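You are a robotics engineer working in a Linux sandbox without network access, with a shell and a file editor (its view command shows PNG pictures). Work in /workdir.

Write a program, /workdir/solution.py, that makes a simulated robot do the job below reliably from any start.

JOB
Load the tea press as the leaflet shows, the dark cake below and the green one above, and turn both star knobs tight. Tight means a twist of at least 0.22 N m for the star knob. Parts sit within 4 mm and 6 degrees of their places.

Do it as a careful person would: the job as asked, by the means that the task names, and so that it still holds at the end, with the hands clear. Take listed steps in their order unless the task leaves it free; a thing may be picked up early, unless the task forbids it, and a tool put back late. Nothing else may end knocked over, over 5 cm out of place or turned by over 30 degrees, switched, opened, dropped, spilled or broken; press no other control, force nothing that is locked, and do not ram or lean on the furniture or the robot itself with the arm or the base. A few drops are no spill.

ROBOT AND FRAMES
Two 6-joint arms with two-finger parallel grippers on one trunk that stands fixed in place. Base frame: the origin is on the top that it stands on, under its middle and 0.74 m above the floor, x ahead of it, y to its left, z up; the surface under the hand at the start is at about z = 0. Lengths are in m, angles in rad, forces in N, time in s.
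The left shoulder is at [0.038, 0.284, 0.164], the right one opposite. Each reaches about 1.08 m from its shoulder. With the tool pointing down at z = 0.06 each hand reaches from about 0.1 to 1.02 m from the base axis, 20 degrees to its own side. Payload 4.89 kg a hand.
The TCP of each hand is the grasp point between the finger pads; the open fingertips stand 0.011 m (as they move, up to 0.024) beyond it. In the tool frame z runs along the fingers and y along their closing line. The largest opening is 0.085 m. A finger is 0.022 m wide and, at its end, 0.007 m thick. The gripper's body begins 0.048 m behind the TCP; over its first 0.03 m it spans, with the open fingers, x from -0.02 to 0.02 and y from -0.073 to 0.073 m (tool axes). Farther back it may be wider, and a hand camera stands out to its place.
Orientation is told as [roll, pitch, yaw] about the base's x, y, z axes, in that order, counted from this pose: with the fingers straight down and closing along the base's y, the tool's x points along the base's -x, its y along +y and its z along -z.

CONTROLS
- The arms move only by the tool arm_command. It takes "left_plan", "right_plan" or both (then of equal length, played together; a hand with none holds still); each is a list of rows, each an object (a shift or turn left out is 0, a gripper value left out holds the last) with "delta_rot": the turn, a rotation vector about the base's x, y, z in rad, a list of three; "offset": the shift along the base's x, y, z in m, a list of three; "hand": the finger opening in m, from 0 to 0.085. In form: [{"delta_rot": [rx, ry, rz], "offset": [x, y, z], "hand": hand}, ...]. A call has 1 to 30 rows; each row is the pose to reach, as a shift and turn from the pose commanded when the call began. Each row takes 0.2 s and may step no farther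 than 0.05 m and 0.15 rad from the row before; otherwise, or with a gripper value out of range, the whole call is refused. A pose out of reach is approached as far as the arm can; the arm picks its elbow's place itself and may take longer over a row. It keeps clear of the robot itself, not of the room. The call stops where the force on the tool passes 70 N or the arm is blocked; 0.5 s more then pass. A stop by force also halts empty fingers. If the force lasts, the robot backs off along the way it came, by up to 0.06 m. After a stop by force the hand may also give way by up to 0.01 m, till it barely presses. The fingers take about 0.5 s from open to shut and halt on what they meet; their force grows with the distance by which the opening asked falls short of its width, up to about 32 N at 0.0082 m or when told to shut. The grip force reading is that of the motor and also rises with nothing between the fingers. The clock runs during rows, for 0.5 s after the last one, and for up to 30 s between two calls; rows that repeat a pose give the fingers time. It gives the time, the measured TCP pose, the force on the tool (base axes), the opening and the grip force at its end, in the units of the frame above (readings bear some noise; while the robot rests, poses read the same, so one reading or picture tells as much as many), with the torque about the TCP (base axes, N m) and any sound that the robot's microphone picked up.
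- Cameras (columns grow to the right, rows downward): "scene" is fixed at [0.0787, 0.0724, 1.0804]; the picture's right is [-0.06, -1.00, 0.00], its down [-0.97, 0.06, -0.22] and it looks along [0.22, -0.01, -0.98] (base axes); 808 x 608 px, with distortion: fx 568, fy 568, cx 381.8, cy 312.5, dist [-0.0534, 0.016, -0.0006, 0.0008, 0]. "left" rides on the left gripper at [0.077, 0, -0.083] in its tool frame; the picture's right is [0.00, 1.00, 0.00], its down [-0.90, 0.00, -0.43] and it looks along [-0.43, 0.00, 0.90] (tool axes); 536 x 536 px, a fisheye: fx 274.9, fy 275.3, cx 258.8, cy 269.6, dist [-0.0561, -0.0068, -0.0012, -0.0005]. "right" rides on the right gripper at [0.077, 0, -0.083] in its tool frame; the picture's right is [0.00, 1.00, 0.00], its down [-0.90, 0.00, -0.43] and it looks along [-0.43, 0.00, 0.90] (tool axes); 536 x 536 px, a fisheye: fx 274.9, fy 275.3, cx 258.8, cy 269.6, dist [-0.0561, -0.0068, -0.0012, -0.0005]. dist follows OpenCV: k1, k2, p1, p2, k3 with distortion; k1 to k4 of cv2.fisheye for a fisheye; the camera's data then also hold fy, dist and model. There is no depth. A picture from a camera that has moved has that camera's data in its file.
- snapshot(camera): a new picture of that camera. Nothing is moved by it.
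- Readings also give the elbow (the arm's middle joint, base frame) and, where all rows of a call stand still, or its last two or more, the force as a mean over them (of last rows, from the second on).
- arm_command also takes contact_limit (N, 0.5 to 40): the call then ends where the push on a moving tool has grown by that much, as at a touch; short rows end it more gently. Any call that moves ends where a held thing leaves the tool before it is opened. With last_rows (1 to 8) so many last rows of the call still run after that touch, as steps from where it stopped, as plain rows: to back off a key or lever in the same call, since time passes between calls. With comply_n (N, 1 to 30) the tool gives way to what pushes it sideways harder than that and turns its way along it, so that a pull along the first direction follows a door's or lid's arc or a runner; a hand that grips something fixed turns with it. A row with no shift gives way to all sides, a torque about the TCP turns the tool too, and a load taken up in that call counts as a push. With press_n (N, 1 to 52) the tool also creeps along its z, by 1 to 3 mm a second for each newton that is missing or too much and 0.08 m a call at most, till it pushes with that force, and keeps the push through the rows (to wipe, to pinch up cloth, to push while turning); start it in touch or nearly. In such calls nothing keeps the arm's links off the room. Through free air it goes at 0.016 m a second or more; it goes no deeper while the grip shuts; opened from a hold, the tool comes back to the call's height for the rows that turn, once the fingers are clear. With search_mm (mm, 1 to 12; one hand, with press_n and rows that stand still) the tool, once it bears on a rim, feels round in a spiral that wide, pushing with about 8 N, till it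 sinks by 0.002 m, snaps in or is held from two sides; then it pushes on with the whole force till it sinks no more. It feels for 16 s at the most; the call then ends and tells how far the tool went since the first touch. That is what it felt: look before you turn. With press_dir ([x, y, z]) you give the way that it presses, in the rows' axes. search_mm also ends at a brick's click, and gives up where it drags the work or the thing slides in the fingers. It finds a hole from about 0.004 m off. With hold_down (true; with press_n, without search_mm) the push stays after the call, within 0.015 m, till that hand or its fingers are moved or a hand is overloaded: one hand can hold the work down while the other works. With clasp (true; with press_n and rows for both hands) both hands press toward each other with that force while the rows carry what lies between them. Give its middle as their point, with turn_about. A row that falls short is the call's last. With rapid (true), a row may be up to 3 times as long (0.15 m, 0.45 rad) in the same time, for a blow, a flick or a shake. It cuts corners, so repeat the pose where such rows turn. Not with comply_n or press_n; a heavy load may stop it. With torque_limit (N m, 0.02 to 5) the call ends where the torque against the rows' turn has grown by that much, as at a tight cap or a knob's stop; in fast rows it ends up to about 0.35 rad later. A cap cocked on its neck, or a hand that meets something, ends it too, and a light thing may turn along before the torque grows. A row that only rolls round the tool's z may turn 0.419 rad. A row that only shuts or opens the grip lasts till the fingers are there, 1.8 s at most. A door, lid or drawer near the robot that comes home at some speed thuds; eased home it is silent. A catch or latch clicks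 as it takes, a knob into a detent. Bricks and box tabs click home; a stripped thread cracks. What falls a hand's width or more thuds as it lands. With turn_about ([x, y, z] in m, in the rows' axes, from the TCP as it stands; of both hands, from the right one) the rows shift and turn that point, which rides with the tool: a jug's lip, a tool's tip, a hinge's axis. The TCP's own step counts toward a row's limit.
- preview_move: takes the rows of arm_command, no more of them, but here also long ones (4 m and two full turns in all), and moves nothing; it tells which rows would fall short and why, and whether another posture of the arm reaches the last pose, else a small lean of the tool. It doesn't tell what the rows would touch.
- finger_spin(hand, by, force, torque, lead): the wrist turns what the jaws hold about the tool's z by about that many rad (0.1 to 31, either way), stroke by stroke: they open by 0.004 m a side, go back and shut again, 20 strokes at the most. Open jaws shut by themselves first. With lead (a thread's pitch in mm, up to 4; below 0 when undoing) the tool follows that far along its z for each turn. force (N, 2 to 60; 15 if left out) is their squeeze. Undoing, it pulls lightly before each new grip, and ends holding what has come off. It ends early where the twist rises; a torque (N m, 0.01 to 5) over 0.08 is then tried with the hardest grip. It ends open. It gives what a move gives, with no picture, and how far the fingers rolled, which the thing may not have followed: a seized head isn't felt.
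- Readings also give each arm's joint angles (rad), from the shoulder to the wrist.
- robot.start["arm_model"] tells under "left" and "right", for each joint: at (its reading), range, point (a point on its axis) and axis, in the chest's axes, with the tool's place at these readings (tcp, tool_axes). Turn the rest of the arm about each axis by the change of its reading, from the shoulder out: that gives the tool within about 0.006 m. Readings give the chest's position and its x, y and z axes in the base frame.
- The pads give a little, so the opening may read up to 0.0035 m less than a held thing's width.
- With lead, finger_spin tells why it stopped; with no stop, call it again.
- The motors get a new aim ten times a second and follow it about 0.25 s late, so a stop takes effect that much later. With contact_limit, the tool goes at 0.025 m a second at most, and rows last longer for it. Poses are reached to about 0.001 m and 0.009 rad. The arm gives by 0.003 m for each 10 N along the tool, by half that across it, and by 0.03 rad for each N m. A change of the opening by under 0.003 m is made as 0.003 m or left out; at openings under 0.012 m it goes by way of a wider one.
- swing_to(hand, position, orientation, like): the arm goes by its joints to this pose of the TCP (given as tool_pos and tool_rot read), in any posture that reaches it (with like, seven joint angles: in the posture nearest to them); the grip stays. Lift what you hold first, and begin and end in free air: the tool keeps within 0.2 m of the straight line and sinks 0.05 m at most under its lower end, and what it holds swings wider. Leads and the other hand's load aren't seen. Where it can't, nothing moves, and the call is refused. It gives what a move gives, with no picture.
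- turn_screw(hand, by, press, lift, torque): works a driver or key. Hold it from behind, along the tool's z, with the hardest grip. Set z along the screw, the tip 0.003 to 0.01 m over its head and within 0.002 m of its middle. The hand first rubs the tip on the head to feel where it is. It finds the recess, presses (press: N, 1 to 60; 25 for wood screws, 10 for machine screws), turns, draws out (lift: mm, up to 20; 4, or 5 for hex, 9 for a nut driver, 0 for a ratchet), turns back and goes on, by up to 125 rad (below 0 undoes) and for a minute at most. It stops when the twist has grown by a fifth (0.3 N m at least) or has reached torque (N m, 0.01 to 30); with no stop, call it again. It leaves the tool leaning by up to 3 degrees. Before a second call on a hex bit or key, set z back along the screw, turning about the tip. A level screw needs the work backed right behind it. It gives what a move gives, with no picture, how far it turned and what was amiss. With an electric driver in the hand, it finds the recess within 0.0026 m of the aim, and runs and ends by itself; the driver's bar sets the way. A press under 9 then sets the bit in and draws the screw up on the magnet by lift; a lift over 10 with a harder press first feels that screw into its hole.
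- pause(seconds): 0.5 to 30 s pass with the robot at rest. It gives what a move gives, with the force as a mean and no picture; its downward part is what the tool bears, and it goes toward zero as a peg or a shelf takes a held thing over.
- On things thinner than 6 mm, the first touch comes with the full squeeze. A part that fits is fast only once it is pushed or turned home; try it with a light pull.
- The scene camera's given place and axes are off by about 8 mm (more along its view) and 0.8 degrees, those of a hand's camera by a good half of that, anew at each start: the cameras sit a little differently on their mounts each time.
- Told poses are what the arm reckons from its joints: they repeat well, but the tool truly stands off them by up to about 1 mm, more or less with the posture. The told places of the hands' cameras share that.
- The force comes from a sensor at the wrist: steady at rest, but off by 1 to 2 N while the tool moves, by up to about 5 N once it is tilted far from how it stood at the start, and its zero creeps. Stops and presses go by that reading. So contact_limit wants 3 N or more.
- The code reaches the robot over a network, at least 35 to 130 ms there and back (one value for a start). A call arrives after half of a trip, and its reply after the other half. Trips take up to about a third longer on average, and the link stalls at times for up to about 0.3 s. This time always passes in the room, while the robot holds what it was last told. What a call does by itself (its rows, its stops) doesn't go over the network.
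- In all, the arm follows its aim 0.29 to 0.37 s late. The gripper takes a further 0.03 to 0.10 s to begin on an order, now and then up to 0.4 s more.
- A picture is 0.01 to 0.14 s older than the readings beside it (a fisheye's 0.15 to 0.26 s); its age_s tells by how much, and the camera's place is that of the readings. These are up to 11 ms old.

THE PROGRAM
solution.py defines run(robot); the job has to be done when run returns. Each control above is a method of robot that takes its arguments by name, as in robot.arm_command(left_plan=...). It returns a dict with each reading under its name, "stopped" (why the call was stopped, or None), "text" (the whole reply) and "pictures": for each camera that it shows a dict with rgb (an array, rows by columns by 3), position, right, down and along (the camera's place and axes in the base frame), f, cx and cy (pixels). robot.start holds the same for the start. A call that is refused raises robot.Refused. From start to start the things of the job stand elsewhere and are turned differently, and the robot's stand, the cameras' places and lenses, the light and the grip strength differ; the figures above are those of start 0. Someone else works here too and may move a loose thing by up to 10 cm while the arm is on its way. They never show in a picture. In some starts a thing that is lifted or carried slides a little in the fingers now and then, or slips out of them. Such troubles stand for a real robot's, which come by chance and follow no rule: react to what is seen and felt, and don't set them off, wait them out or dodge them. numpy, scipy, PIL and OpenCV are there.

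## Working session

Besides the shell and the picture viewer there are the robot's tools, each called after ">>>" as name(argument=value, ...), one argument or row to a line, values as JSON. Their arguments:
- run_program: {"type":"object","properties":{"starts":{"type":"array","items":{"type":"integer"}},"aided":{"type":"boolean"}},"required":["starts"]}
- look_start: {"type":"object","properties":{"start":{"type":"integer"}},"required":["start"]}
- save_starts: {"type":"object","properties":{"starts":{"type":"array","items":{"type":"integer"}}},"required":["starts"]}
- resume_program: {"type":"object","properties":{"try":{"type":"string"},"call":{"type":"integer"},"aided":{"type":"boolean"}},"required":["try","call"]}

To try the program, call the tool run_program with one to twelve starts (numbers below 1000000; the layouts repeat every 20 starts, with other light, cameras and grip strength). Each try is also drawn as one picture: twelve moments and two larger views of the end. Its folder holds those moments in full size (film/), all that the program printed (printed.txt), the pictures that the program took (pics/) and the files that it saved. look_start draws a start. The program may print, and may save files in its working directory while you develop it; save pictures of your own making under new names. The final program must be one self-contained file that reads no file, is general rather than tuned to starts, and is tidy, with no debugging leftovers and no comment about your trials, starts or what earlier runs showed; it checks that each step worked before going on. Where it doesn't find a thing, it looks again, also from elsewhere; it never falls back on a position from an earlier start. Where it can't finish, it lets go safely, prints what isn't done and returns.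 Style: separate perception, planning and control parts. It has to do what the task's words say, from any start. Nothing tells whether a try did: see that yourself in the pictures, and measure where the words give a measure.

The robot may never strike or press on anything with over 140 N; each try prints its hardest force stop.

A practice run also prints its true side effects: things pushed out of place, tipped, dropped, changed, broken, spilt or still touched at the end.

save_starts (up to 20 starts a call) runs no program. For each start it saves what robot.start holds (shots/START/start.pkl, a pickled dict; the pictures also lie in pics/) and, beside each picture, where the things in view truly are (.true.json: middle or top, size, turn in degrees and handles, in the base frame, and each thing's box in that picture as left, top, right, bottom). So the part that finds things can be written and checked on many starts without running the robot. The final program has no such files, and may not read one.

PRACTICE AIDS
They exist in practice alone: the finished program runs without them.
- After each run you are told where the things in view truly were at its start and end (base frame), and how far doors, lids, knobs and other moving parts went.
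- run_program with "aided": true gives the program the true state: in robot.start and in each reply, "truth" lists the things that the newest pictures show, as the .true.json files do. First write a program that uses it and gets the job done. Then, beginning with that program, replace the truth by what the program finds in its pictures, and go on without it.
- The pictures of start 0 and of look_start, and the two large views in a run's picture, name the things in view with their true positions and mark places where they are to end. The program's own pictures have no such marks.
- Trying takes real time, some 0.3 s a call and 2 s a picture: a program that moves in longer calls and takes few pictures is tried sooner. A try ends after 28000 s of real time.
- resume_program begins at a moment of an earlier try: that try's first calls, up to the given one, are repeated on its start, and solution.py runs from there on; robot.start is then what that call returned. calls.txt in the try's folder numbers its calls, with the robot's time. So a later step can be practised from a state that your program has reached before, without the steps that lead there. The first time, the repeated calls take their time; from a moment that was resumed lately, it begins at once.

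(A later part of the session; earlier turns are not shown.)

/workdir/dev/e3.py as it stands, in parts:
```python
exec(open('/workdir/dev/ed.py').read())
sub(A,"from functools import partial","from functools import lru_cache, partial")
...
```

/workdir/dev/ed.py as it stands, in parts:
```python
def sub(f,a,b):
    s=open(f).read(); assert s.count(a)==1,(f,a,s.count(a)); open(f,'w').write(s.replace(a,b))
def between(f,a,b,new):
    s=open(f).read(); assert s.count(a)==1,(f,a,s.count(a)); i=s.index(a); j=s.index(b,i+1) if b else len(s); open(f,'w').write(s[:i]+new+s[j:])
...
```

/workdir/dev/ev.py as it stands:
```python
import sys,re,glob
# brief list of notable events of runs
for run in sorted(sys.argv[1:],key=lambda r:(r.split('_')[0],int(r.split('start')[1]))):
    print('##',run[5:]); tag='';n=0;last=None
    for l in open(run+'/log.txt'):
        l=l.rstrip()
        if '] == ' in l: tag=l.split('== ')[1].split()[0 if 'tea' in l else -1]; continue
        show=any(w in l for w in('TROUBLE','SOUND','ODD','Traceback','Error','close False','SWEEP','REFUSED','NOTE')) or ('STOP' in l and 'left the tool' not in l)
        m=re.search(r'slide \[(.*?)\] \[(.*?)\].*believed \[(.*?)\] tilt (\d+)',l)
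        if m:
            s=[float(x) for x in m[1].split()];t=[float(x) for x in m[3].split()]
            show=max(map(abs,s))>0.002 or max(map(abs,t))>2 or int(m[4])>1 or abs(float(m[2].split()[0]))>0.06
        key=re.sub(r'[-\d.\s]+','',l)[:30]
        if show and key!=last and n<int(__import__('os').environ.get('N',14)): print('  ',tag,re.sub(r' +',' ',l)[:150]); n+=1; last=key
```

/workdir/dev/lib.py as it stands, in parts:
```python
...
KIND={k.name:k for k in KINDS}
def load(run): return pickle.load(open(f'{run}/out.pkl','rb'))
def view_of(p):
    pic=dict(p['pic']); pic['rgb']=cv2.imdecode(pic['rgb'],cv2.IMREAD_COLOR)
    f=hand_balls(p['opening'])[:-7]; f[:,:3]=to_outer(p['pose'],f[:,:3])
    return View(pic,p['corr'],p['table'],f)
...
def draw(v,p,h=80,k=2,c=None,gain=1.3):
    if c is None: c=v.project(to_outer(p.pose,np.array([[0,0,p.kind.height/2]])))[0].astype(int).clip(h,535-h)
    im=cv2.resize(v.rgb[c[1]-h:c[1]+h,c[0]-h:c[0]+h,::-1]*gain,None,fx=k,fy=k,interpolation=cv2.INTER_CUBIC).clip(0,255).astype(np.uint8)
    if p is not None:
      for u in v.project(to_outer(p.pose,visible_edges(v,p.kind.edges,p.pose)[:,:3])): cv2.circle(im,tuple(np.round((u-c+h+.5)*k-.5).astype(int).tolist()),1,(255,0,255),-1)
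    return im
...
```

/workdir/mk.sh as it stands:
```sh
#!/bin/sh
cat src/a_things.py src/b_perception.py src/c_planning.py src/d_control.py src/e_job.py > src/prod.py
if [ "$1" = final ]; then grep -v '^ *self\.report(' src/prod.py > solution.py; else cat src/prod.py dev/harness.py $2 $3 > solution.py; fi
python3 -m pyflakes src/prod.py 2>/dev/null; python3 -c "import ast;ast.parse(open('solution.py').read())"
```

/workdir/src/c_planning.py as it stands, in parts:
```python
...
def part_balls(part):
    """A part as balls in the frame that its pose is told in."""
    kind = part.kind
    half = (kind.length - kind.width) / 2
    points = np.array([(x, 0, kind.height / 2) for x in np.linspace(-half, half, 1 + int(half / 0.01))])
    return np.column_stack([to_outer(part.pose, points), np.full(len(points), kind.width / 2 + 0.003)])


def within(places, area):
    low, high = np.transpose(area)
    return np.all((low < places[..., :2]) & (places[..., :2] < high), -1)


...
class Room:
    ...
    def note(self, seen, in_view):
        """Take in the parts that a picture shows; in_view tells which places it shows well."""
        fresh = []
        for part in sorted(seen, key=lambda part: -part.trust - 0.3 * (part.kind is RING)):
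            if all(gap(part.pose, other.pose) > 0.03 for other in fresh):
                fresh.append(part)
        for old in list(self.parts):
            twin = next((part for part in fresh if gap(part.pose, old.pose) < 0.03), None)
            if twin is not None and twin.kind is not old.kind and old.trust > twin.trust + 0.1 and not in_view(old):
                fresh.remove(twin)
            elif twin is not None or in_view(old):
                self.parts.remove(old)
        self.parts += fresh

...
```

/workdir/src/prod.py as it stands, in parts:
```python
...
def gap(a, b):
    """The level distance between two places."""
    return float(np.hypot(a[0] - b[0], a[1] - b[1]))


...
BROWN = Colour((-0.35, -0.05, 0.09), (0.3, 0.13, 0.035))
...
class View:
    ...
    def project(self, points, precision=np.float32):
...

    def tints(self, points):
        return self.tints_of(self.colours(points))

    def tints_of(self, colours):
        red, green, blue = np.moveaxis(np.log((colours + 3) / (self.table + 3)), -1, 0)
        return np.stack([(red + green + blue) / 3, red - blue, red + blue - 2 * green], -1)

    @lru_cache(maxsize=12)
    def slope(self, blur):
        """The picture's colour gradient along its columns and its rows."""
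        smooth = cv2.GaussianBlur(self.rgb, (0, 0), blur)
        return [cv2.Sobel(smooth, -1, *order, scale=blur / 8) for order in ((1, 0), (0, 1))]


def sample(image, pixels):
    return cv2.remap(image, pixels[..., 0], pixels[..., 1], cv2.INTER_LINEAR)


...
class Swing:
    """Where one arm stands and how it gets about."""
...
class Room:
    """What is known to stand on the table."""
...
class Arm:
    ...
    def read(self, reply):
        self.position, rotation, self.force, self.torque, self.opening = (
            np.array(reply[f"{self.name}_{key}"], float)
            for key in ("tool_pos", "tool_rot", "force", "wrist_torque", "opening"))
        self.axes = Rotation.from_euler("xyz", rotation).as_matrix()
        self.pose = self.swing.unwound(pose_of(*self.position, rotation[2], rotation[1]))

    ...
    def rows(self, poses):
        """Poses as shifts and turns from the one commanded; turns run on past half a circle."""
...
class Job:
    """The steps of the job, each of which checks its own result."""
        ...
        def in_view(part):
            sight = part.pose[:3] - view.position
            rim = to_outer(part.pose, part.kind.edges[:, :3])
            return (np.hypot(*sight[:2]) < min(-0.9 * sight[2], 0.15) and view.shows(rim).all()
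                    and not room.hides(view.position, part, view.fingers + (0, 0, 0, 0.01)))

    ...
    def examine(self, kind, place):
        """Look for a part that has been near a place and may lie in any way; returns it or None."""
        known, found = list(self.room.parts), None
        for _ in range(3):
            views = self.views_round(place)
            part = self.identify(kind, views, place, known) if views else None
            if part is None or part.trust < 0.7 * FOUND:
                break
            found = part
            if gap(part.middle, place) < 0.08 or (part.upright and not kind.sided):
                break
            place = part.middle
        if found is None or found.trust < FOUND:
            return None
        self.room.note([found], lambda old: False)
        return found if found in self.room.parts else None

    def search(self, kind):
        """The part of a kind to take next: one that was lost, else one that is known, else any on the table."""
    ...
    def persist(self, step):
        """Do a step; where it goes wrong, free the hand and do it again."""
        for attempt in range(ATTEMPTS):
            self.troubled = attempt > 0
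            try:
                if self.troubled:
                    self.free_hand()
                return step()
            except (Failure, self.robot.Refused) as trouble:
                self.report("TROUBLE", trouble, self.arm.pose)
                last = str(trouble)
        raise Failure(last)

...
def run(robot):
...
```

View /workdir/runs/024_start82/film.png

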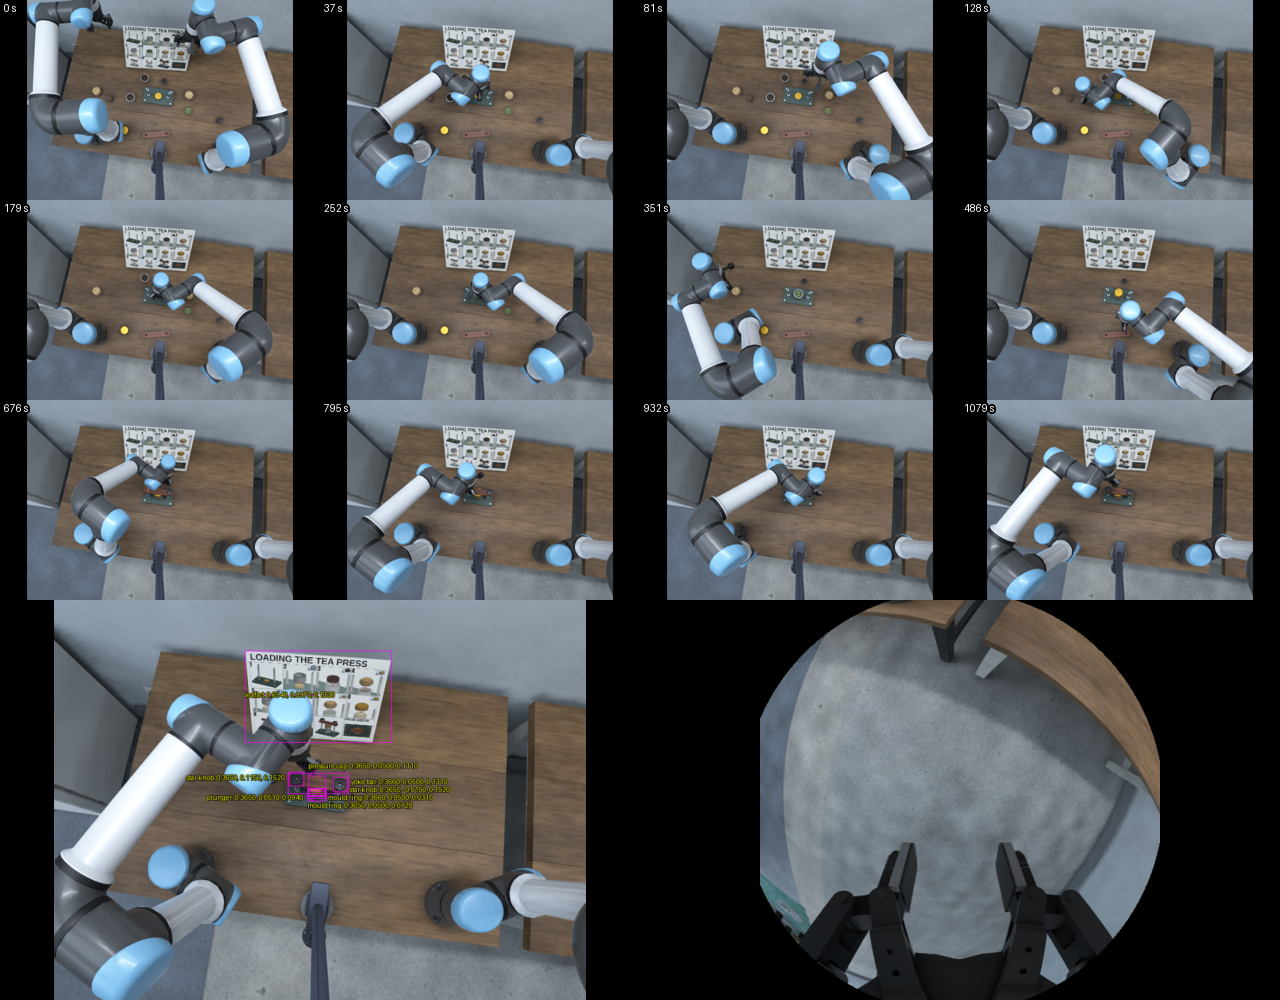

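```bash
cd /workdir && cp -r src dev/src_v3 && cat dev/ed.py && grep -n "\.rgb\|\.smooth" src/[b-e]_*.py
```

```text
def sub(f,a,b):
    s=open(f).read(); assert s.count(a)==1,(f,a,s.count(a)); open(f,'w').write(s.replace(a,b))
def between(f,a,b,new):
    s=open(f).read(); assert s.count(a)==1,(f,a,s.count(a)); i=s.index(a); j=s.index(b,i+1) if b else len(s); open(f,'w').write(s[:i]+new+s[j:])
A,B,C,D,J=(f'/workdir/src/{n}.py' for n in ('a_things','b_perception','c_planning','d_control','e_job'))
src/b_perception.py:15:        self.rgb = np.asarray(picture["rgb"], np.float32)
src/b_perception.py:16:        self.smooth = cv2.GaussianBlur(self.rgb, (0, 0), 2.0)
src/b_perception.py:50:        pixels, size = self.project(points), np.array(self.rgb.shape[1::-1])
src/b_perception.py:55:        mask = np.ones(self.rgb.shape[:2], np.float32)
src/b_perception.py:62:        return sample(self.rgb, self.project(points))
src/b_perception.py:69:        return np.median(warm if len(warm) > 100 else self.rgb.reshape(-1, 3), 0)
src/b_perception.py:81:        smooth = cv2.GaussianBlur(self.rgb, (0, 0), blur)
src/b_perception.py:126:        percent = 100 * across / (sample(view.smooth, pixels) + 10)
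src/b_perception.py:278:        tints = np.log((view.rgb + 3) / (view.table + 3))
src/b_perception.py:449:        tints = view.tints_of(cv2.GaussianBlur(view.rgb, (0, 0), 1.2 if colour is BROWN else 0.7))
```

```bash
cd /workdir && cat > /tmp/e1.py <<'E'
exec(open('/workdir/dev/ed.py').read())
sub(B,'''        self.rgb = np.asarray(picture["rgb"], np.float32)
        self.smooth = cv2.GaussianBlur(self.rgb, (0, 0), 2.0)
''','''        self.rgb = np.asarray(picture["rgb"])
''')
sub(B,"return sample(self.rgb, self.project(points))","return sample(np.float32(self.rgb), self.project(points))")
sub(B,'''    @lru_cache(maxsize=12)
    def slope(self, blur):
        """The picture's colour gradient along its columns and its rows."""
        smooth = cv2.GaussianBlur(self.rgb, (0, 0), blur)
        return [cv2.Sobel(smooth, -1, *order, scale=blur / 8) for order in ((1, 0), (0, 1))]
''','''    @lru_cache(maxsize=3)
    def blurred(self, blur):
        return cv2.GaussianBlur(np.float32(self.rgb), (0, 0), blur)

    @lru_cache(maxsize=9)
    def slope(self, blur):
        """The picture's colour gradient along its columns and its rows."""
        return [cv2.Sobel(self.blurred(blur), -1, *order, scale=blur / 8) for order in ((1, 0), (0, 1))]
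''')
sub(B,"sample(view.smooth, pixels)","sample(view.blurred(2.0), pixels)")
sub(B,"np.log((view.rgb + 3) / (view.table + 3))","np.log((np.float32(view.rgb) + 3) / (view.table + 3))")
sub(B,"view.tints_of(cv2.GaussianBlur(view.rgb, (0, 0), 1.2 if colour is BROWN else 0.7))","view.tints_of(view.blurred(1.2 if colour is BROWN else 0.7))")
sub(C,'''def within(places, area):''','''def overlap(part, other):
    """Whether two sightings claim the same room, so that only one of them can be true."""
    a, b = part_balls(part)[:, None], part_balls(other)
    return bool(np.any(np.linalg.norm((a - b)[..., :2], axis=-1) < 0.7 * (a + b)[..., 3]))


def within(places, area):''')
between(C,'''            if all(gap(part.pose, other.pose) > 0.03 for other in fresh):''','''                fresh.remove(twin)''','''            if not any(overlap(part, other) for other in fresh):
                fresh.append(part)
        for old in list(self.parts):
            twin = next((part for part in fresh if overlap(part, old)), None)
            rival = twin is not None and (twin.kind is not old.kind or gap(twin.pose, old.pose) > 0.02)
            if rival and old.trust > twin.trust + 0.1 and not in_view(old):
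''')
sub(J,"self.room.note([found], lambda old: False)","self.room.note([found], lambda old: old.kind is kind and overlap(old, found))")
sub(J,"except (Failure, self.robot.Refused) as trouble:","except (Failure, self.robot.Refused, ValueError, IndexError, cv2.error) as trouble:")
E
python3 /tmp/e1.py && ./mk.sh dev && cat dev/bench.py | head -40; sed -n '/def note(self, seen/,/self.parts += fresh/p' src/c_planning.py
```

```text
exec(open('/workdir/dev/lib.py').read())
import collections,multiprocessing as mp
cv2.setNumThreads(1)
def one(run):
    out=[]
    P=load(run)['pics']
    tabs={p['side']:(p['table'],p['corr'],p['press']) for p in P if p['table'] is not None}
    Q=[p for p in P if p['truth'] and p['held'] is None and p['side'] in tabs and ('sweep' in p['who'] or 'search' in p['who'] or p['who'][0]=='take')]
    t=next(t for p in P for t in p['truth'] or [] if t['name']=='leaflet'); a=np.radians(t['yaw']+90); leaf=pose_of(*(np.array(t['centre'][:2])-0.094*heading(a)),0,a)
    Q=[p for p in Q if p['n']<300][int(sys.argv[1])::3]
    for p in Q:
        p['table'],p['corr'],press=tabs[p['side']]
        v=view_of(p); hv=hand_view(p); room=Room([Swing((0.06,0.42)),Swing((0.06,-0.42))]); room.press=press
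        room.leaflet=leaf
        room.fitted=fitted(press,max([BOSS_TOP]+[t['centre'][2]+0.012 for t in p['truth'] if gap(t['centre'],press)<0.01])+0.003)
        balls=hand_balls(p['opening'])[:-7]; balls[:,:3]=(balls[:,:3]-hv.position)@hv.axes@v.axes.T+v.position
        F=[f for f in find_parts(v) if f.trust>0.3 and not room.hides(v.position,f,balls)]
        room.note(F,lambda x:False)
        used=set()
        for t in p['truth']:
            if t['name'] not in KIND: continue
            k=KIND[t['name']]; part=Part(k,pose_of(*t['centre'][:2],0,np.radians(t['yaw']))); s=part.pose[:3]-v.position
            m=[f for f in room.parts if f.kind is k and gap(f.pose,part.pose)<0.012]; used|={id(f) for f in m}
            if t['tilt']>1 or t['centre'][2]>0.016: continue
            good=np.hypot(*s[:2])<-0.9*s[2] and v.shows(to_outer(part.pose,k.edges[:,:3])).all() and not room.hides(v.position,part,balls+(0,0,0,0.01))
            if good: out.append(('true',k.name,m[0].trust if m else 0,gap(m[0].pose,part.pose) if m else np.nan,run,p['n']))
        out+=[('false',f.kind.name,f.trust,f.pose[:2].round(2),run,p['n']) for f in room.parts if id(f) not in used]
    return out
t0=time.time()
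R=sum(mp.Pool(2).map(one,sorted(glob.glob(sys.argv[2] if len(sys.argv)>2 else 'runs/02[01]_*'))),[])
pickle.dump(R,open('dev/bench.pkl','wb'))
for k in KIND:
    T=[r for r in R if r[:2]==('true',k)]; F=[r for r in R if r[:2]==('false',k)]; tr=np.array([r[2] for r in T])
    print(k.ljust(15),len(T),'miss',(tr<0.5).sum(),'trust p10/50 %.2f %.2f'%tuple(np.percentile(tr,[10,50])),'err p90 %.1f'%(1e3*np.nanpercentile([r[3] for r in T],90)),'false>.3',len(F),'>.5',sum(r[2]>0.5 for r in F))
print([(r[1][:6],round(float(r[2]),2),r[3].tolist(),r[4][5:],r[5]) for r in R if r[0]=='false' and r[2]>0.5][:12],round(time.time()-t0))
    def note(self, seen, in_view):
        """Take in the parts that a picture shows; in_view tells which places it shows well."""
        fresh = []
        for part in sorted(seen, key=lambda part: -part.trust - 0.3 * (part.kind is RING)):
            if not any(overlap(part, other) for other in fresh):
                fresh.append(part)
        for old in list(self.parts):
            twin = next((part for part in fresh if overlap(part, old)), None)
            rival = twin is not None and (twin.kind is not old.kind or gap(twin.pose, old.pose) > 0.02)
            if rival and old.trust > twin.trust + 0.1 and not in_view(old):
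                fresh.remove(twin)
            elif twin is not None or in_view(old):
                self.parts.remove(old)
        self.parts += fresh
```

```bash
cd /workdir && sed -i 's/v.rgb\[c\[1\]-h:c\[1\]+h,c\[0\]-h:c\[0\]+h,::-1\]\*gain/np.float32(v.rgb[c[1]-h:c[1]+h,c[0]-h:c[0]+h,::-1])*gain/' dev/lib.py && cat > dev/sv.py <<'E'
exec(open('/workdir/dev/lib.py').read())
import multiprocessing as mp, resource
cv2.setNumThreads(1)
def one(run):
    P=load(run)['pics']
    tabs={p['side']:(p['table'],p['corr'],p['press']) for p in P if p['table'] is not None and p['press'] is not None}
    if len(tabs)<2:
        for s in ('left','right'):
            if s not in tabs:
                m=re.findall(r'calibrated \d+ \[.*?\] \[(.*?)\]',open(run+'/log.txt').read())[s=='right']
                tabs[s]=(None,np.array(m.split(),float),None)
    Q=[p for p in P if 'sweep' in p['who'] and p['n']<80]
    job=Job.__new__(Job); job.room=room=Room([Swing((0.06,0.42)),Swing((0.06,-0.42))]); room.press=[t[2] for t in tabs.values() if t[2] is not None][0]
    room.leaflet=np.array(re.search(r'leaflet \[(.*?)\]',open(run+'/log.txt').read())[1].split(),float)
    T={}
    for p in Q:
        p['corr']=tabs[p['side']][1]; job.note(view_of(p))
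        for t in p['truth'] or []:
            if t['name'] in KIND: T[(t['name'],round(t['centre'][0],2),round(t['centre'][1],2))]=t
    out=[]
    for f in room.parts:
        d=min([gap(t['centre'],f.pose) for t in T.values() if t['name']==f.kind.name]+[9])
        if d>0.012: out.append(('ghost',f.kind.name,round(f.trust,2),round(d,3)))
    return run[5:],len(Q),len(room.parts),len(T),out,resource.getrusage(0).ru_maxrss//1024
for r in mp.Pool(2).map(one,[r for r in sorted(glob.glob(sys.argv[1])) if glob.glob(r+'/out.pkl')]): print(*r)
E
time python3 dev/sv.py 'runs/024_*'
```

```text
024_start81 6 10 10 [] 244
024_start82 6 10 10 [] 246
024_start83 6 10 10 [] 238
024_start85 6 10 10 [] 246
024_start87 6 10 10 [] 246
024_start89 6 10 10 [] 246
024_start91 6 10 10 [] 249
024_start93 6 10 10 [] 249
024_start95 6 10 10 [] 246
024_start96 6 10 10 [] 246
024_start97 6 10 10 [] 249
real	0m40.663s
user	1m13.792s
sys	0m0.596s
```

```bash
cd /workdir && ./mk.sh dev dev/drop.py && pkill -f "seq 1 200"; (for i in $(seq 1 1500); do sleep 60; echo "$(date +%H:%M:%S) $(free -m | awk '/Mem/{print $3}') $(pgrep -c python)"; done > /tmp/mem2.log 2>&1 &) ; echo ok
```

```text
ok
```

>>> run_program(
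  starts=[100,102,104,106,108,110,112,114,118,119],
  aided=true,
)

```text
start 100: the program ran to its end; ended at 896 s after 507 calls; force stops 0; side effects: none; picture: runs/025_start100/film.png
truly, at the start (base frame, m): mould ring middle [0.432, 0.061, 0.015], turned -159.0 degrees; dark tea cake middle [0.286, 0.331, 0.009], turned 177.0 degrees; plunger middle [0.426, 0.32, 0.012], turned -98.0 degrees; mould ring middle [0.283, -0.139, 0.015], turned 74.0 degrees; green tea cake middle [0.38, -0.145, 0.009], turned 70.0 degrees; plunger middle [0.17, -0.243, 0.012], turned 97.0 degrees; pressure cap middle [0.181, 0.211, 0.011], turned -104.0 degrees; yoke bar middle [0.18, 0.057, 0.009], turned -87.0 degrees; star knob middle [0.334, -0.355, 0.012], turned 138.0 degrees; star knob middle [0.09, 0.037, 0.012], turned 130.0 degrees; leaflet middle [0.613, 0.154, 0.133], turned -83.0 degrees
truly, at the end (base frame, m): mould ring middle [0.401, 0.065, 0.023], turned 149.0 degrees; dark tea cake middle [0.396, 0.064, 0.009], turned -123.0 degrees; plunger middle [0.426, 0.32, 0.012], turned -98.0 degrees; mould ring middle [0.283, -0.139, 0.015], turned 74.0 degrees; green tea cake middle [0.38, -0.145, 0.009], turned 70.0 degrees; plunger middle [0.17, -0.243, 0.012], turned 97.0 degrees; pressure cap middle [0.181, 0.211, 0.011], turned -104.0 degrees; yoke bar middle [0.18, 0.057, 0.009], turned -87.0 degrees; star knob middle [0.334, -0.355, 0.012], turned 138.0 degrees; star knob middle [0.09, 0.037, 0.012], turned 130.0 degrees; leaflet middle [0.613, 0.154, 0.133], turned -83.0 degrees
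Stopped because no dark tea cake was found.  Not done: putting in the dark tea cake; putting in the plunger; putting in the mould ring; putting in the green tea cake; putting in the plunger; putting in the pressure cap; putting in the yoke bar; setting a star knob on its rod; setting a star knob on its rod; tightening the knobs

start 102: the program ran to its end; ended at 486 s after 299 calls; force stops 0; side effects: none; picture: runs/025_start102/film.png
truly, at the start (base frame, m): mould ring middle [0.327, 0.232, 0.015], turned 33.0 degrees; dark tea cake middle [0.305, 0.374, 0.009], turned 39.0 degrees; plunger middle [0.343, 0.468, 0.012], turned -19.0 degrees; mould ring middle [0.476, 0.158, 0.015], turned -125.0 degrees; green tea cake middle [0.294, -0.161, 0.009], turned -54.0 degrees; plunger middle [0.402, -0.155, 0.012], turned 111.0 degrees; pressure cap middle [0.109, 0.236, 0.011], turned -6.0 degrees; yoke bar middle [0.113, 0.029, 0.009], turned -77.0 degrees; star knob middle [0.263, -0.376, 0.012], turned -105.0 degrees; star knob middle [0.474, 0.023, 0.012], turned -2.0 degrees; leaflet middle [0.654, 0.097, 0.133], turned -86.0 degrees
truly, at the end (base frame, m): mould ring middle [0.365, 0.051, 0.072], turned 17.0 degrees; plunger middle [0.398, 0.087, 0.044], turned -10.0 degrees; mould ring middle [0.365, 0.051, 0.031], turned -168.0 degrees; green tea cake middle [0.366, 0.051, 0.073], turned -33.0 degrees; plunger middle [0.365, 0.051, 0.053], turned 141.0 degrees; pressure cap middle [0.109, 0.236, 0.011], turned -6.0 degrees; yoke bar middle [0.113, 0.029, 0.009], turned -77.0 degrees; star knob middle [0.263, -0.376, 0.012], turned -105.0 degrees; star knob middle [0.474, 0.023, 0.012], turned -2.0 degrees; leaflet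 middle [0.654, 0.097, 0.133], turned -86.0 degrees
Stopped because the plunger is out of reach.  Not done: putting in the plunger; putting in the pressure cap; putting in the yoke bar; setting a star knob on its rod; setting a star knob on its rod; tightening the knobs

start 104: the program ran to its end; ended at 853 s after 525 calls; force stops 0; side effects: none; picture: runs/025_start104/film.png
truly, at the start (base frame, m): mould ring middle [0.193, 0.361, 0.015], turned -171.0 degrees; dark tea cake middle [0.035, 0.209, 0.009], turned -29.0 degrees; plunger middle [0.426, 0.233, 0.012], turned 127.0 degrees; mould ring middle [0.199, -0.076, 0.015], turned 136.0 degrees; green tea cake middle [0.374, -0.186, 0.009], turned -91.0 degrees; plunger middle [0.363, -0.113, 0.012], turned 79.0 degrees; pressure cap middle [0.292, 0.332, 0.011], turned 109.0 degrees; yoke bar middle [0.163, 0.093, 0.009], turned 65.0 degrees; star knob middle [0.379, -0.368, 0.012], turned -137.0 degrees; star knob middle [0.259, -0.285, 0.012], turned 38.0 degrees; leaflet middle [0.615, 0.125, 0.133], turned -100.0 degrees
truly, at the end (base frame, m): mould ring middle [0.316, 0.051, 0.072], turned 173.0 degrees; plunger middle [0.317, 0.051, 0.094], turned 117.0 degrees; mould ring middle [0.315, 0.049, 0.031], turned 137.0 degrees; pressure cap middle [0.317, 0.05, 0.111], turned 12.0 degrees; yoke bar middle [0.315, 0.051, 0.131], turned 90.0 degrees; star knob middle [0.315, 0.115, 0.159], turned 127.0 degrees; star knob middle [0.315, -0.015, 0.159], turned -96.0 degrees; leaflet middle [0.615, 0.125, 0.133], turned -100.0 degrees

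start 106: the program ran to its end; ended at 636 s after 409 calls; force stops 0; side effects: none; picture: runs/025_start106/film.png
truly, at the start (base frame, m): mould ring middle [0.365, 0.259, 0.015], turned -6.0 degrees; dark tea cake middle [0.569, 0.279, 0.009], turned 176.0 degrees; plunger middle [0.486, 0.049, 0.012], turned 135.0 degrees; mould ring middle [0.211, 0.06, 0.015], turned 178.0 degrees; green tea cake middle [0.29, -0.238, 0.009], turned -70.0 degrees; plunger middle [0.298, -0.13, 0.012], turned -41.0 degrees; pressure cap middle [0.277, 0.258, 0.011], turned -85.0 degrees; yoke bar middle [0.477, 0.16, 0.009], turned -9.0 degrees; star knob middle [0.299, -0.356, 0.012], turned 118.0 degrees; star knob middle [0.468, -0.223, 0.012], turned 54.0 degrees; leaflet middle [0.698, 0.006, 0.133], turned -90.0 degrees
truly, at the end (base frame, m): mould ring middle [0.365, 0.051, 0.072], turned -175.0 degrees; plunger middle [0.365, 0.051, 0.053], turned 135.0 degrees; mould ring middle [0.365, 0.05, 0.031], turned -141.0 degrees; plunger middle [0.365, 0.051, 0.094], turned -25.0 degrees; pressure cap middle [0.365, 0.051, 0.111], turned -7.0 degrees; yoke bar middle [0.378, 0.008, 0.033], turned -12.0 degrees; star knob middle [0.299, -0.356, 0.012], turned 118.0 degrees; star knob middle [0.468, -0.223, 0.012], turned 54.0 degrees; leaflet middle [0.698, 0.006, 0.133], turned -90.0 degrees
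Stopped because the yoke bar is out of reach.  Not done: putting in the yoke bar; setting a star knob on its rod; setting a star knob on its rod; tightening the knobs

start 108: the program ran to its end; ended at 950 s after 570 calls; force stops 0; side effects: none; picture: runs/025_start108/film.png
truly, at the start (base frame, m): mould ring middle [0.162, 0.136, 0.015], turned 116.0 degrees; dark tea cake middle [0.362, 0.117, 0.009], turned 68.0 degrees; plunger middle [0.47, -0.22, 0.012], turned 40.0 degrees; mould ring middle [0.22, -0.041, 0.015], turned 40.0 degrees; green tea cake middle [0.327, -0.299, 0.009], turned -24.0 degrees; plunger middle [0.187, -0.141, 0.012], turned 49.0 degrees; pressure cap middle [0.273, 0.243, 0.011], turned 151.0 degrees; yoke bar middle [0.475, 0.011, 0.009], turned 109.0 degrees; star knob middle [0.182, -0.275, 0.012], turned 42.0 degrees; star knob middle [0.486, -0.364, 0.012], turned 14.0 degrees; leaflet middle [0.658, -0.139, 0.133], turned -94.0 degrees
truly, at the end (base frame, m): mould ring middle [0.366, -0.051, 0.072], turned 176.0 degrees; plunger middle [0.367, -0.05, 0.094], turned 7.0 degrees; mould ring middle [0.365, -0.051, 0.031], turned 57.0 degrees; plunger middle [0.366, -0.051, 0.053], turned 61.0 degrees; pressure cap middle [0.367, -0.051, 0.111], turned -110.0 degrees; yoke bar middle [0.365, -0.049, 0.131], turned 90.0 degrees; star knob middle [0.289, -0.24, 0.012], turned 105.0 degrees; star knob middle [0.486, -0.364, 0.012], turned 14.0 degrees; leaflet middle [0.66, -0.139, 0.133], turned -94.0 degrees
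on.py", line 2118, in _command2
    return _command(self, rows, **o)
  File "solution.py", line 1316, in command
    reply = self.robot.arm_command(**{f"{self.name}_plan": rows}, **options)
  File "solution.py", line 2010, in call
    if _S['clock'] > _S.get('cap', 1500): raise RuntimeError('time cap')
                                          ^^^^^^^^^^^^^^^^^^^^^^^^^^^^^^
RuntimeError: time cap

start 110: the program ran to its end; ended at 865 s after 495 calls; force stops 0; side effects: none; picture: runs/025_start110/film.png
truly, at the start (base frame, m): mould ring middle [0.41, 0.332, 0.015], turned 151.0 degrees; dark tea cake middle [0.116, 0.129, 0.009], turned -147.0 degrees; plunger middle [0.297, 0.328, 0.012], turned 170.0 degrees; mould ring middle [0.114, -0.121, 0.015], turned 15.0 degrees; green tea cake middle [0.402, -0.227, 0.009], turned -67.0 degrees; plunger middle [0.413, -0.135, 0.012], turned 107.0 degrees; pressure cap middle [0.486, 0.024, 0.011], turned 85.0 degrees; yoke bar middle [0.31, -0.16, 0.009], turned 74.0 degrees; star knob middle [0.396, -0.364, 0.012], turned -102.0 degrees; star knob middle [0.151, -0.031, 0.012], turned -21.0 degrees; leaflet middle [0.656, -0.069, 0.133], turned -88.0 degrees
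truly, at the end (base frame, m): mould ring middle [0.365, 0.051, 0.031], turned 137.0 degrees; plunger middle [0.364, 0.051, 0.094], turned 171.0 degrees; mould ring middle [0.364, 0.051, 0.072], turned 5.0 degrees; plunger middle [0.364, 0.05, 0.053], turned 107.0 degrees; pressure cap middle [0.365, 0.052, 0.111], turned 85.0 degrees; yoke bar middle [0.365, 0.05, 0.131], turned 90.0 degrees; star knob middle [0.365, 0.115, 0.159], turned -93.0 degrees; star knob middle [0.365, -0.015, 0.159], turned 167.0 degrees; leaflet middle [0.656, -0.069, 0.133], turned -88.0 degrees

start 112: the program ran to its end; ended at 955 s after 467 calls; force stops 0; side effects: none; picture: runs/025_start112/film.png
truly, at the start (base frame, m): mould ring middle [0.42, 0.13, 0.015], turned 168.0 degrees; dark tea cake middle [0.408, 0.345, 0.009], turned -46.0 degrees; plunger middle [0.098, 0.111, 0.012], turned -23.0 degrees; mould ring middle [0.248, -0.361, 0.015], turned 123.0 degrees; green tea cake middle [0.438, 0.03, 0.009], turned -102.0 degrees; plunger middle [0.344, -0.303, 0.012], turned 84.0 degrees; pressure cap middle [0.282, 0.221, 0.011], turned -51.0 degrees; yoke bar middle [0.15, -0.058, 0.009], turned 127.0 degrees; star knob middle [0.354, -0.211, 0.012], turned 48.0 degrees; star knob middle [0.442, -0.409, 0.012], turned -169.0 degrees; leaflet middle [0.633, -0.109, 0.133], turned -83.0 degrees
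truly, at the end (base frame, m): mould ring middle [0.402, -0.02, 0.015], turned 155.0 degrees; dark tea cake middle [0.402, -0.021, 0.009], turned -82.0 degrees; plunger middle [0.098, 0.111, 0.012], turned -23.0 degrees; mould ring middle [0.248, -0.361, 0.015], turned 123.0 degrees; green tea cake middle [0.438, 0.03, 0.009], turned -102.0 degrees; plunger middle [0.344, -0.303, 0.012], turned 84.0 degrees; pressure cap middle [0.282, 0.221, 0.011], turned -51.0 degrees; yoke bar middle [0.15, -0.058, 0.009], turned 127.0 degrees; star knob middle [0.354, -0.211, 0.012], turned 48.0 degrees; star knob middle [0.442, -0.409, 0.012], turned -169.0 degrees; leaflet middle [0.633, -0.109, 0.133], turned -83.0 degrees
2
    v = _look(self)
  File "solution.py", line 1294, in look
    picture = self.robot.snapshot(camera=self.name)["pictures"][self.name]
              ~~~~~~~~~~~~~~~~~~~^^^^^^^^^^^^^^^^^^
  File "solution.py", line 2010, in call
    if _S['clock'] > _S.get('cap', 1500): raise RuntimeError('time cap')
                                          ^^^^^^^^^^^^^^^^^^^^^^^^^^^^^^
RuntimeError: time cap

start 114: the program ran to its end; ended at 832 s after 487 calls; force stops 0; side effects: none; picture: runs/025_start114/film.png
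truly, at the start (base frame, m): mould ring middle [0.151, 0.245, 0.015], turned 65.0 degrees; dark tea cake middle [0.481, 0.236, 0.009], turned 75.0 degrees; plunger middle [0.473, 0.441, 0.012], turned -155.0 degrees; mould ring middle [0.222, -0.021, 0.015], turned 137.0 degrees; green tea cake middle [0.374, -0.161, 0.009], turned -75.0 degrees; plunger middle [0.516, 0.01, 0.012], turned -27.0 degrees; pressure cap middle [0.339, 0.297, 0.011], turned -34.0 degrees; yoke bar middle [0.189, 0.089, 0.009], turned -24.0 degrees; star knob middle [0.345, -0.352, 0.012], turned 73.0 degrees; star knob middle [0.14, -0.059, 0.012], turned 6.0 degrees; leaflet middle [0.709, 0.113, 0.133], turned -90.0 degrees
truly, at the end (base frame, m): mould ring middle [0.364, 0.049, 0.072], turned 35.0 degrees; plunger middle [0.365, 0.05, 0.094], turned -135.0 degrees; mould ring middle [0.365, 0.051, 0.031], turned 150.0 degrees; plunger middle [0.365, 0.05, 0.053], turned -118.0 degrees; pressure cap middle [0.365, 0.051, 0.111], turned -81.0 degrees; yoke bar middle [0.364, 0.05, 0.131], turned -90.0 degrees; star knob middle [0.365, 0.115, 0.159], turned -2.0 degrees; star knob middle [0.365, -0.015, 0.159], turned 58.0 degrees; leaflet middle [0.709, 0.113, 0.133], turned -90.0 degrees

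start 118: the program ran to its end; ended at 601 s after 378 calls; force stops 0; side effects: none; picture: runs/025_start118/film.png
truly, at the start (base frame, m): mould ring middle [0.414, 0.306, 0.015], turned 155.0 degrees; dark tea cake middle [0.253, 0.167, 0.009], turned 113.0 degrees; plunger middle [0.313, -0.213, 0.012], turned 107.0 degrees; mould ring middle [0.195, -0.133, 0.015], turned 127.0 degrees; green tea cake middle [0.324, -0.32, 0.009], turned 71.0 degrees; plunger middle [0.456, -0.218, 0.012], turned -90.0 degrees; pressure cap middle [0.489, 0.185, 0.011], turned 114.0 degrees; yoke bar middle [0.148, 0.032, 0.009], turned -116.0 degrees; star knob middle [0.477, -0.132, 0.012], turned 43.0 degrees; star knob middle [0.249, -0.397, 0.012], turned 99.0 degrees; leaflet middle [0.71, -0.079, 0.133], turned -91.0 degrees
truly, at the end (base frame, m): mould ring middle [0.365, -0.05, 0.072], turned 140.0 degrees; plunger middle [0.364, -0.05, 0.053], turned 107.0 degrees; mould ring middle [0.365, -0.05, 0.031], turned 161.0 degrees; plunger middle [0.366, -0.05, 0.094], turned -114.0 degrees; pressure cap middle [0.365, -0.051, 0.111], turned 114.0 degrees; yoke bar middle [0.364, -0.05, 0.131], turned -90.0 degrees; star knob middle [0.365, -0.115, 0.16], turned 125.0 degrees; star knob middle [0.365, 0.015, 0.159], turned 32.0 degrees; leaflet middle [0.71, -0.079, 0.133], turned -91.0 degrees

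start 119: the program ran to its end; ended at 951 s after 579 calls; force stops 0; side effects: press knob is still touched; press ring was dropped, not set down; press block was dropped, not set down; press ring was dropped, not set down; press yoke was dropped, not set down; picture: runs/025_start119/film.png
truly, at the start (base frame, m): mould ring middle [0.296, 0.091, 0.015], turned 32.0 degrees; dark tea cake middle [0.231, 0.305, 0.009], turned 130.0 degrees; plunger middle [0.407, 0.147, 0.012], turned 68.0 degrees; mould ring middle [0.471, -0.242, 0.015], turned -111.0 degrees; green tea cake middle [0.273, -0.266, 0.009], turned 110.0 degrees; plunger middle [0.468, -0.036, 0.012], turned 93.0 degrees; pressure cap middle [0.43, 0.252, 0.011], turned -122.0 degrees; yoke bar middle [0.21, -0.028, 0.009], turned -92.0 degrees; star knob middle [0.49, -0.361, 0.012], turned 102.0 degrees; star knob middle [0.391, -0.361, 0.012], turned 116.0 degrees; leaflet middle [0.678, 0.033, 0.133], turned -81.0 degrees
truly, at the end (base frame, m): mould ring middle [0.365, -0.049, 0.031], turned 112.0 degrees; plunger middle [0.365, -0.051, 0.094], turned 70.0 degrees; mould ring middle [0.366, -0.051, 0.072], turned -70.0 degrees; green tea cake middle [0.366, -0.051, 0.073], turned 65.0 degrees; plunger middle [0.366, -0.051, 0.053], turned 124.0 degrees; pressure cap middle [0.365, -0.05, 0.111], turned -45.0 degrees; yoke bar middle [0.366, -0.049, 0.131], turned -90.0 degrees; star knob middle [0.367, 0.014, 0.168], turned -54.0 degrees; star knob middle [0.365, -0.115, 0.159], turned 65.0 degrees; leaflet middle [0.68, 0.033, 0.133], turned -81.0 degrees
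on.py", line 2118, in _command2
    return _command(self, rows, **o)
  File "solution.py", line 1316, in command
    reply = self.robot.arm_command(**{f"{self.name}_plan": rows}, **options)
  File "solution.py", line 2010, in call
    if _S['clock'] > _S.get('cap', 1500): raise RuntimeError('time cap')
                                          ^^^^^^^^^^^^^^^^^^^^^^^^^^^^^^
RuntimeError: time cap
```

```bash
cd /workdir; sort -k2 -n /tmp/mem2.log | tail -1; for s in 100 102 106 112; do N=26 python3 dev/ev.py runs/025_start$s | cut -c1-170; done
```

```text
16:22:01 2452 21
## 025_start100
   dark [99 154] SOUND heard: thud
   dark [99 154] NOTE DROP dark tea cake at [ 0.001 -0. 0.215] lean 0.0
   dark [100 156] TROUBLE the dark tea cake slipped from the jaws [0.3143 0.0508 0.2148 0.789 0. 0. ] | true-believed [ 0.4 -1.1 -162. ] tilt 0
   dark [109 165] NOTE felt top 0.0236
   dark [118 177] NOTE HUNT [0.315 0.051 0.036] tilt 9 t1.09 | err [-0. 1. 3.] true tilt 0 3s
   dark [118 177] NOTE examined [0.315 0.051 0.036] tilt 9 t1.09 [([0.315, 0.05, 0.033], 0)]
   dark [118 177] NOTE DRAG [0.3148 0.0508 0.0362]
   dark [125 196] TROUBLE the dark tea cake lay askew in the press [0.3729 0.0643 0.1452 2.356 0.004 0. ]
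   dark [137 209] NOTE HUNT [0.36 0.057 0.04 ] tilt 2 t0.83 | err [ 4. 0. 12.] true tilt 14 3s
   dark [137 209] NOTE examined [0.36 0.057 0.04 ] tilt 2 t0.83 [([0.356, 0.057, 0.028], 14)]
   dark [146 230] close False [0.36 0.0575 0.0403] 0.83 lean 0.0 0.0623 NOTE odd
   dark [155 242] NOTE HUNT [0.36 0.057 0.038] tilt 5 t0.95 | err [ 1. 0. 10.] true tilt 14 3s
   dark [155 242] NOTE examined [0.36 0.057 0.038] tilt 5 t0.95 [([0.359, 0.057, 0.028], 14)]
   dark [163 261] close False [0.3599 0.0575 0.0385] 0.95 lean 0.0 0.0623 NOTE odd
   dark [172 272] NOTE HUNT [0.36 0.058 0.038] tilt 3 t0.97 | err [ 1. 1. 10.] true tilt 14 3s
   dark [172 272] NOTE examined [0.36 0.058 0.038] tilt 3 t0.97 [([0.359, 0.057, 0.028], 14)]
   dark [172 272] NOTE DRAG [0.36 0.0578 0.0383]
   dark [179 290] NOTE dragged [ 0.417 0.0721 0.1309 -1.306 -0.002 ]
   dark [188 301] NOTE HUNT [0.41 0.069 0.008] tilt 0 t0.55 | err [14. 5. -1.] true tilt 0 3s
   dark [188 301] NOTE examined None [([0.396, 0.064, 0.009], 0)]
   dark [188 301] SWEEP right
   dark [208 344] SWEEP left
   dark [237 394] NOTE HUNT [0.401 0.064 0.032] tilt 11 t0.71 | err [ 5. 0. 23.] true tilt 0 7s
   dark [237 394] NOTE examined None [([0.396, 0.064, 0.009], 0)]
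   dark [246 410] NOTE HUNT [0.404 0.064 0.024] tilt 5 t0.71 | err [ 8. -0. 15.] true tilt 0 2s
   dark [246 410] NOTE examined None [([0.396, 0.064, 0.009], 0)]
## 025_start102
   ring [81 131] close False [0.4758 0.1587 0.015 ] 0.92 lean 0.0 0.074
   ring [90 142] NOTE examined [0.436 0.197 0.015] tilt 0 t0.94 [([0.435, 0.197, 0.015], 0)]
   dark [121 188] NOTE DROP dark tea cake at [0.235 0.027 0.119] lean -0.004
   dark [122 189] TROUBLE the dark tea cake slipped from the jaws [ 0.338 0.2859 0.1189 0.972 -0.004 0. ] | true-believed [ 3.4 -13.8 -89.4] tilt 0
   dark [135 206] NOTE HUNT [0.353 0.283 0.008] tilt 0 t0.83 | err [ 1. 2. -0.] true tilt 0 3s
   dark [135 206] NOTE examined [0.353 0.283 0.008] tilt 0 t0.83 [([0.352, 0.281, 0.009], 0)]
   plunger [230 358] SOUND heard: thud
   plunger [230 358] NOTE DROP plunger at [ 0.06 -0.028 0.215] lean 0.002
   plunger [231 360] TROUBLE the plunger slipped from the jaws [0.3917 0.1115 0.2146 0.766 0.002 0. ] | true-believed [ -11.8 -20.8 -155.5] tilt 74
   plunger [244 373] NOTE HUNT [0.397 0.088 0.046] tilt 75 t0.90 | err [-1. 1. 2.] true tilt 74 7s
   plunger [244 373] NOTE examined [0.397 0.088 0.046] tilt 75 t0.90 [([0.398, 0.087, 0.044], 74), ([0.365, 0.051, 0.053], 0)]
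   plunger [244 373] NOTE DRAG [0.3974 0.0879 0.0462]
   plunger [244 373] TROUBLE the plunger is out of reach [ 0.3919 0.1112 0.2148 -2.248 -0.003 0. ]
   plunger [257 397] NOTE HUNT [0.398 0.088 0.046] tilt 75 t0.88 | err [-0. 1. 2.] true tilt 74 14s
   plunger [257 397] NOTE examined [0.398 0.088 0.046] tilt 75 t0.88 [([0.398, 0.087, 0.044], 74), ([0.365, 0.051, 0.053], 0)]
   plunger [257 397] NOTE DRAG [0.3976 0.0876 0.0463]
   plunger [257 397] TROUBLE the plunger is out of reach [ 0.397 0.0882 0.2146 1.307 -0.002 0. ]
   plunger [270 422] NOTE HUNT [0.397 0.088 0.045] tilt 75 t0.90 | err [-1. 1. 1.] true tilt 74 7s
   plunger [270 422] NOTE examined [0.397 0.088 0.045] tilt 75 t0.90 [([0.398, 0.087, 0.044], 74), ([0.365, 0.051, 0.053], 0)]
   plunger [270 422] NOTE DRAG [0.3972 0.0876 0.045 ]
   plunger [270 422] TROUBLE the plunger is out of reach [ 0.3973 0.0874 0.2145 -2.29 -0.004 0. ]
   plunger [283 446] NOTE HUNT [0.397 0.088 0.044] tilt 74 t0.91 | err [-1. 1. 0.] true tilt 74 11s
   plunger [283 446] NOTE examined [0.397 0.088 0.044] tilt 74 t0.91 [([0.398, 0.087, 0.044], 74), ([0.365, 0.051, 0.053], 0)]
   plunger [283 446] NOTE DRAG [0.3974 0.0878 0.0443]
   plunger [283 446] TROUBLE the plunger is out of reach [0.3968 0.0878 0.2145 1.311 0.002 0. ]
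   plunger [296 471] NOTE HUNT [0.397 0.088 0.045] tilt 76 t0.90 | err [-1. 1. 1.] true tilt 74 8s
## 025_start106
   ring [80 126] SOUND heard: thud
   ring [80 126] NOTE DROP mould ring at [0.006 0.032 0.14 ] lean 0.004
   ring [81 128] TROUBLE the mould ring slipped from the jaws [0.334 0.056 0.1402 0.838 0.004 0. ] | true-believed [ 171.9 113. -109.4] tilt 0
   ring [94 143] NOTE examined [ 0.174 -0.1 0.015] tilt 0 t0.97 [([0.173, -0.1, 0.015], 0)]
   dark [126 190] slide [0. 0. 0.] [0. 0.] | true-believed [-2.1 0.4 0.1] tilt 0
   ring [167 240] SOUND heard: thud
   ring [167 240] NOTE DROP mould ring at [ 0.209 -0. 0.141] lean 1.208
   ring [168 241] TROUBLE the mould ring slipped from the jaws [ 0.3665 0.2586 0.1403 -0.257 1.204 0. ] | true-believed [133.3 2.5 14.7] tilt 180
   ring [181 256] NOTE examined [0.414 0.249 0.015] tilt 0 t0.89 [([0.413, 0.249, 0.015], 180)]
   ring [193 275] slide [0. 0. 0.] [0. 0.] | true-believed [-0.2 0.4 0.2] tilt 180
   cap [252 356] SOUND heard: thud
   cap [252 356] NOTE DROP pressure cap at [0.208 0.088 0.14 ] lean 1.202
   cap [253 357] TROUBLE the pressure cap slipped from the jaws [0.2778 0.2576 0.14 3.5782 1.202 0. ] | true-believed [137.7 0.2 14.7] tilt 180
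   cap [266 372] NOTE HUNT [0.232 0.235 0.011] tilt 180 t1.90 | err [-0. -1. 0.] true tilt 180 16s
   cap [266 372] NOTE examined [0.232 0.235 0.01 ] tilt 180 t1.90 [([0.232, 0.236, 0.011], 180)]
   cap [274 402] close True [0.2318 0.2346 0.0105] 1.9 lean -0.7 0.058 NOTE odd
   cap [279 410] NOTE aside right [0.1861 0.2399 0.0305] [-0.009 0.822]
   cap [288 423] NOTE HUNT [0.189 0.236 0.029] tilt 90 t0.61 | err [ 1. 0. -0.] true tilt 90 11s
   cap [288 423] NOTE examined [0.189 0.236 0.029] tilt 90 t0.61 [([0.188, 0.236, 0.029], 90)]
   cap [294 448] close True [0.189 0.2361 0.0289] 0.61 lean 1.0 0.0575 NOTE odd
   cap [299 456] NOTE aside right [0.1523 0.2397 0.012 ] [ 3.1412 -0.573 ]
   cap [308 467] NOTE examined [0.154 0.24 0.012] tilt 0 t0.99 [([0.153, 0.24, 0.011], 0)]
   bar [340 509] NOTE DROP yoke bar at [ 0.01 -0.01 0.215] lean 0.004
   bar [341 510] TROUBLE the yoke bar slipped from the jaws [ 0.3758 0.0603 0.2153 -1.438 0.004 0. ] | true-believed [ 52.9 -3.8 -162.8] tilt 90
   bar [354 523] NOTE HUNT [0.379 0.007 0.035] tilt 88 t0.71 | err [ 1. -1. 2.] true tilt 90 8s
   bar [354 523] NOTE examined [0.379 0.007 0.035] tilt 88 t0.71 [([0.378, 0.008, 0.033], 90)]
## 025_start112
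   dark [100 161] close False [0.4082 0.3446 0.0085] 0.9 lean 0.0 0.0633
   dark [101 163] TROUBLE the right arm did not arrive (fell short) [ 0.4077 0.3433 0.2974 1.047 -0.01 0. ]
   dark [123 200] NOTE examined [0.436 0.41 0.008] tilt 0 t0.91 [([0.436, 0.411, 0.009], 0)]
   dark [132 218] SOUND heard: thud
   dark [132 218] NOTE DROP dark tea cake at [-0.001 0.001 0.2 ] lean 0.002
   dark [133 219] TROUBLE the dark tea cake slipped from the jaws [ 0.3132 -0.0017 0.2003 -2.358 0.002 0. ] | true-believed [ -2.9 -0.4 -147.5] tilt 0
   dark [142 231] NOTE felt top 0.0251
   dark [151 243] NOTE HUNT [ 0.314 -0.001 0.037] tilt 13 t1.05 | err [-2. -2. 4.] true tilt 0 3s
   dark [151 243] NOTE examined [ 0.314 -0.001 0.037] tilt 13 t1.05 [([0.316, 0.001, 0.033], 0)]
   dark [151 243] NOTE DRAG [ 0.3144 -0.0008 0.0374]
   dark [158 262] TROUBLE the dark tea cake lay askew in the press [ 0.3741 0.006 0.1448 -2.355 0.002 0. ]
   dark [170 275] NOTE HUNT [0.362 0.006 0.043] tilt 7 t0.80 | err [ 5. 0. 15.] true tilt 14 3s
   dark [170 275] NOTE examined [0.362 0.006 0.043] tilt 7 t0.80 [([0.357, 0.006, 0.028], 14)]
   dark [179 298] close False [0.3625 0.0064 0.0435] 0.8 lean 0.3 0.0624 NOTE odd
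   dark [188 309] NOTE HUNT [0.361 0.005 0.04 ] tilt 2 t0.90 | err [ 1. -1. 13.] true tilt 12 3s
   dark [188 309] NOTE examined [0.361 0.005 0.04 ] tilt 2 t0.90 [([0.36, 0.006, 0.027], 12)]
   dark [197 331] close False [0.3614 0.0051 0.0396] 0.9 lean 0.0 0.0624 NOTE odd
   dark [206 342] NOTE HUNT [0.364 0.006 0.035] tilt 6 t0.89 | err [4. 1. 8.] true tilt 12 3s
   dark [206 342] NOTE examined [0.364 0.006 0.035] tilt 6 t0.89 [([0.36, 0.005, 0.027], 12)]
   dark [206 342] NOTE DRAG [0.364 0.0063 0.035 ]
   dark [213 361] NOTE dragged [ 0.4114 -0.0302 0.127 1.571 0.002 ]
   dark [222 372] NOTE HUNT [ 0.406 -0.025 0.009] tilt 0 t0.87 | err [ 3. -3. -0.] true tilt 0 3s
   dark [222 372] NOTE examined [ 0.406 -0.025 0.009] tilt 0 t0.87 [([0.403, -0.022, 0.009], 0)]
   dark [234 393] NOTE HUNT [ 0.401 -0.023 0.008] tilt 0 t0.96 | err [-2. -1. -1.] true tilt 0 3s
   dark [234 393] NOTE examined [ 0.401 -0.023 0.008] tilt 0 t0.96 [([0.403, -0.022, 0.009], 0)]
   dark [250 438] NOTE HUNT [ 0.402 -0.023 0.023] tilt 9 t0.97 | err [-1. -1. 14.] true tilt 0 3s
```

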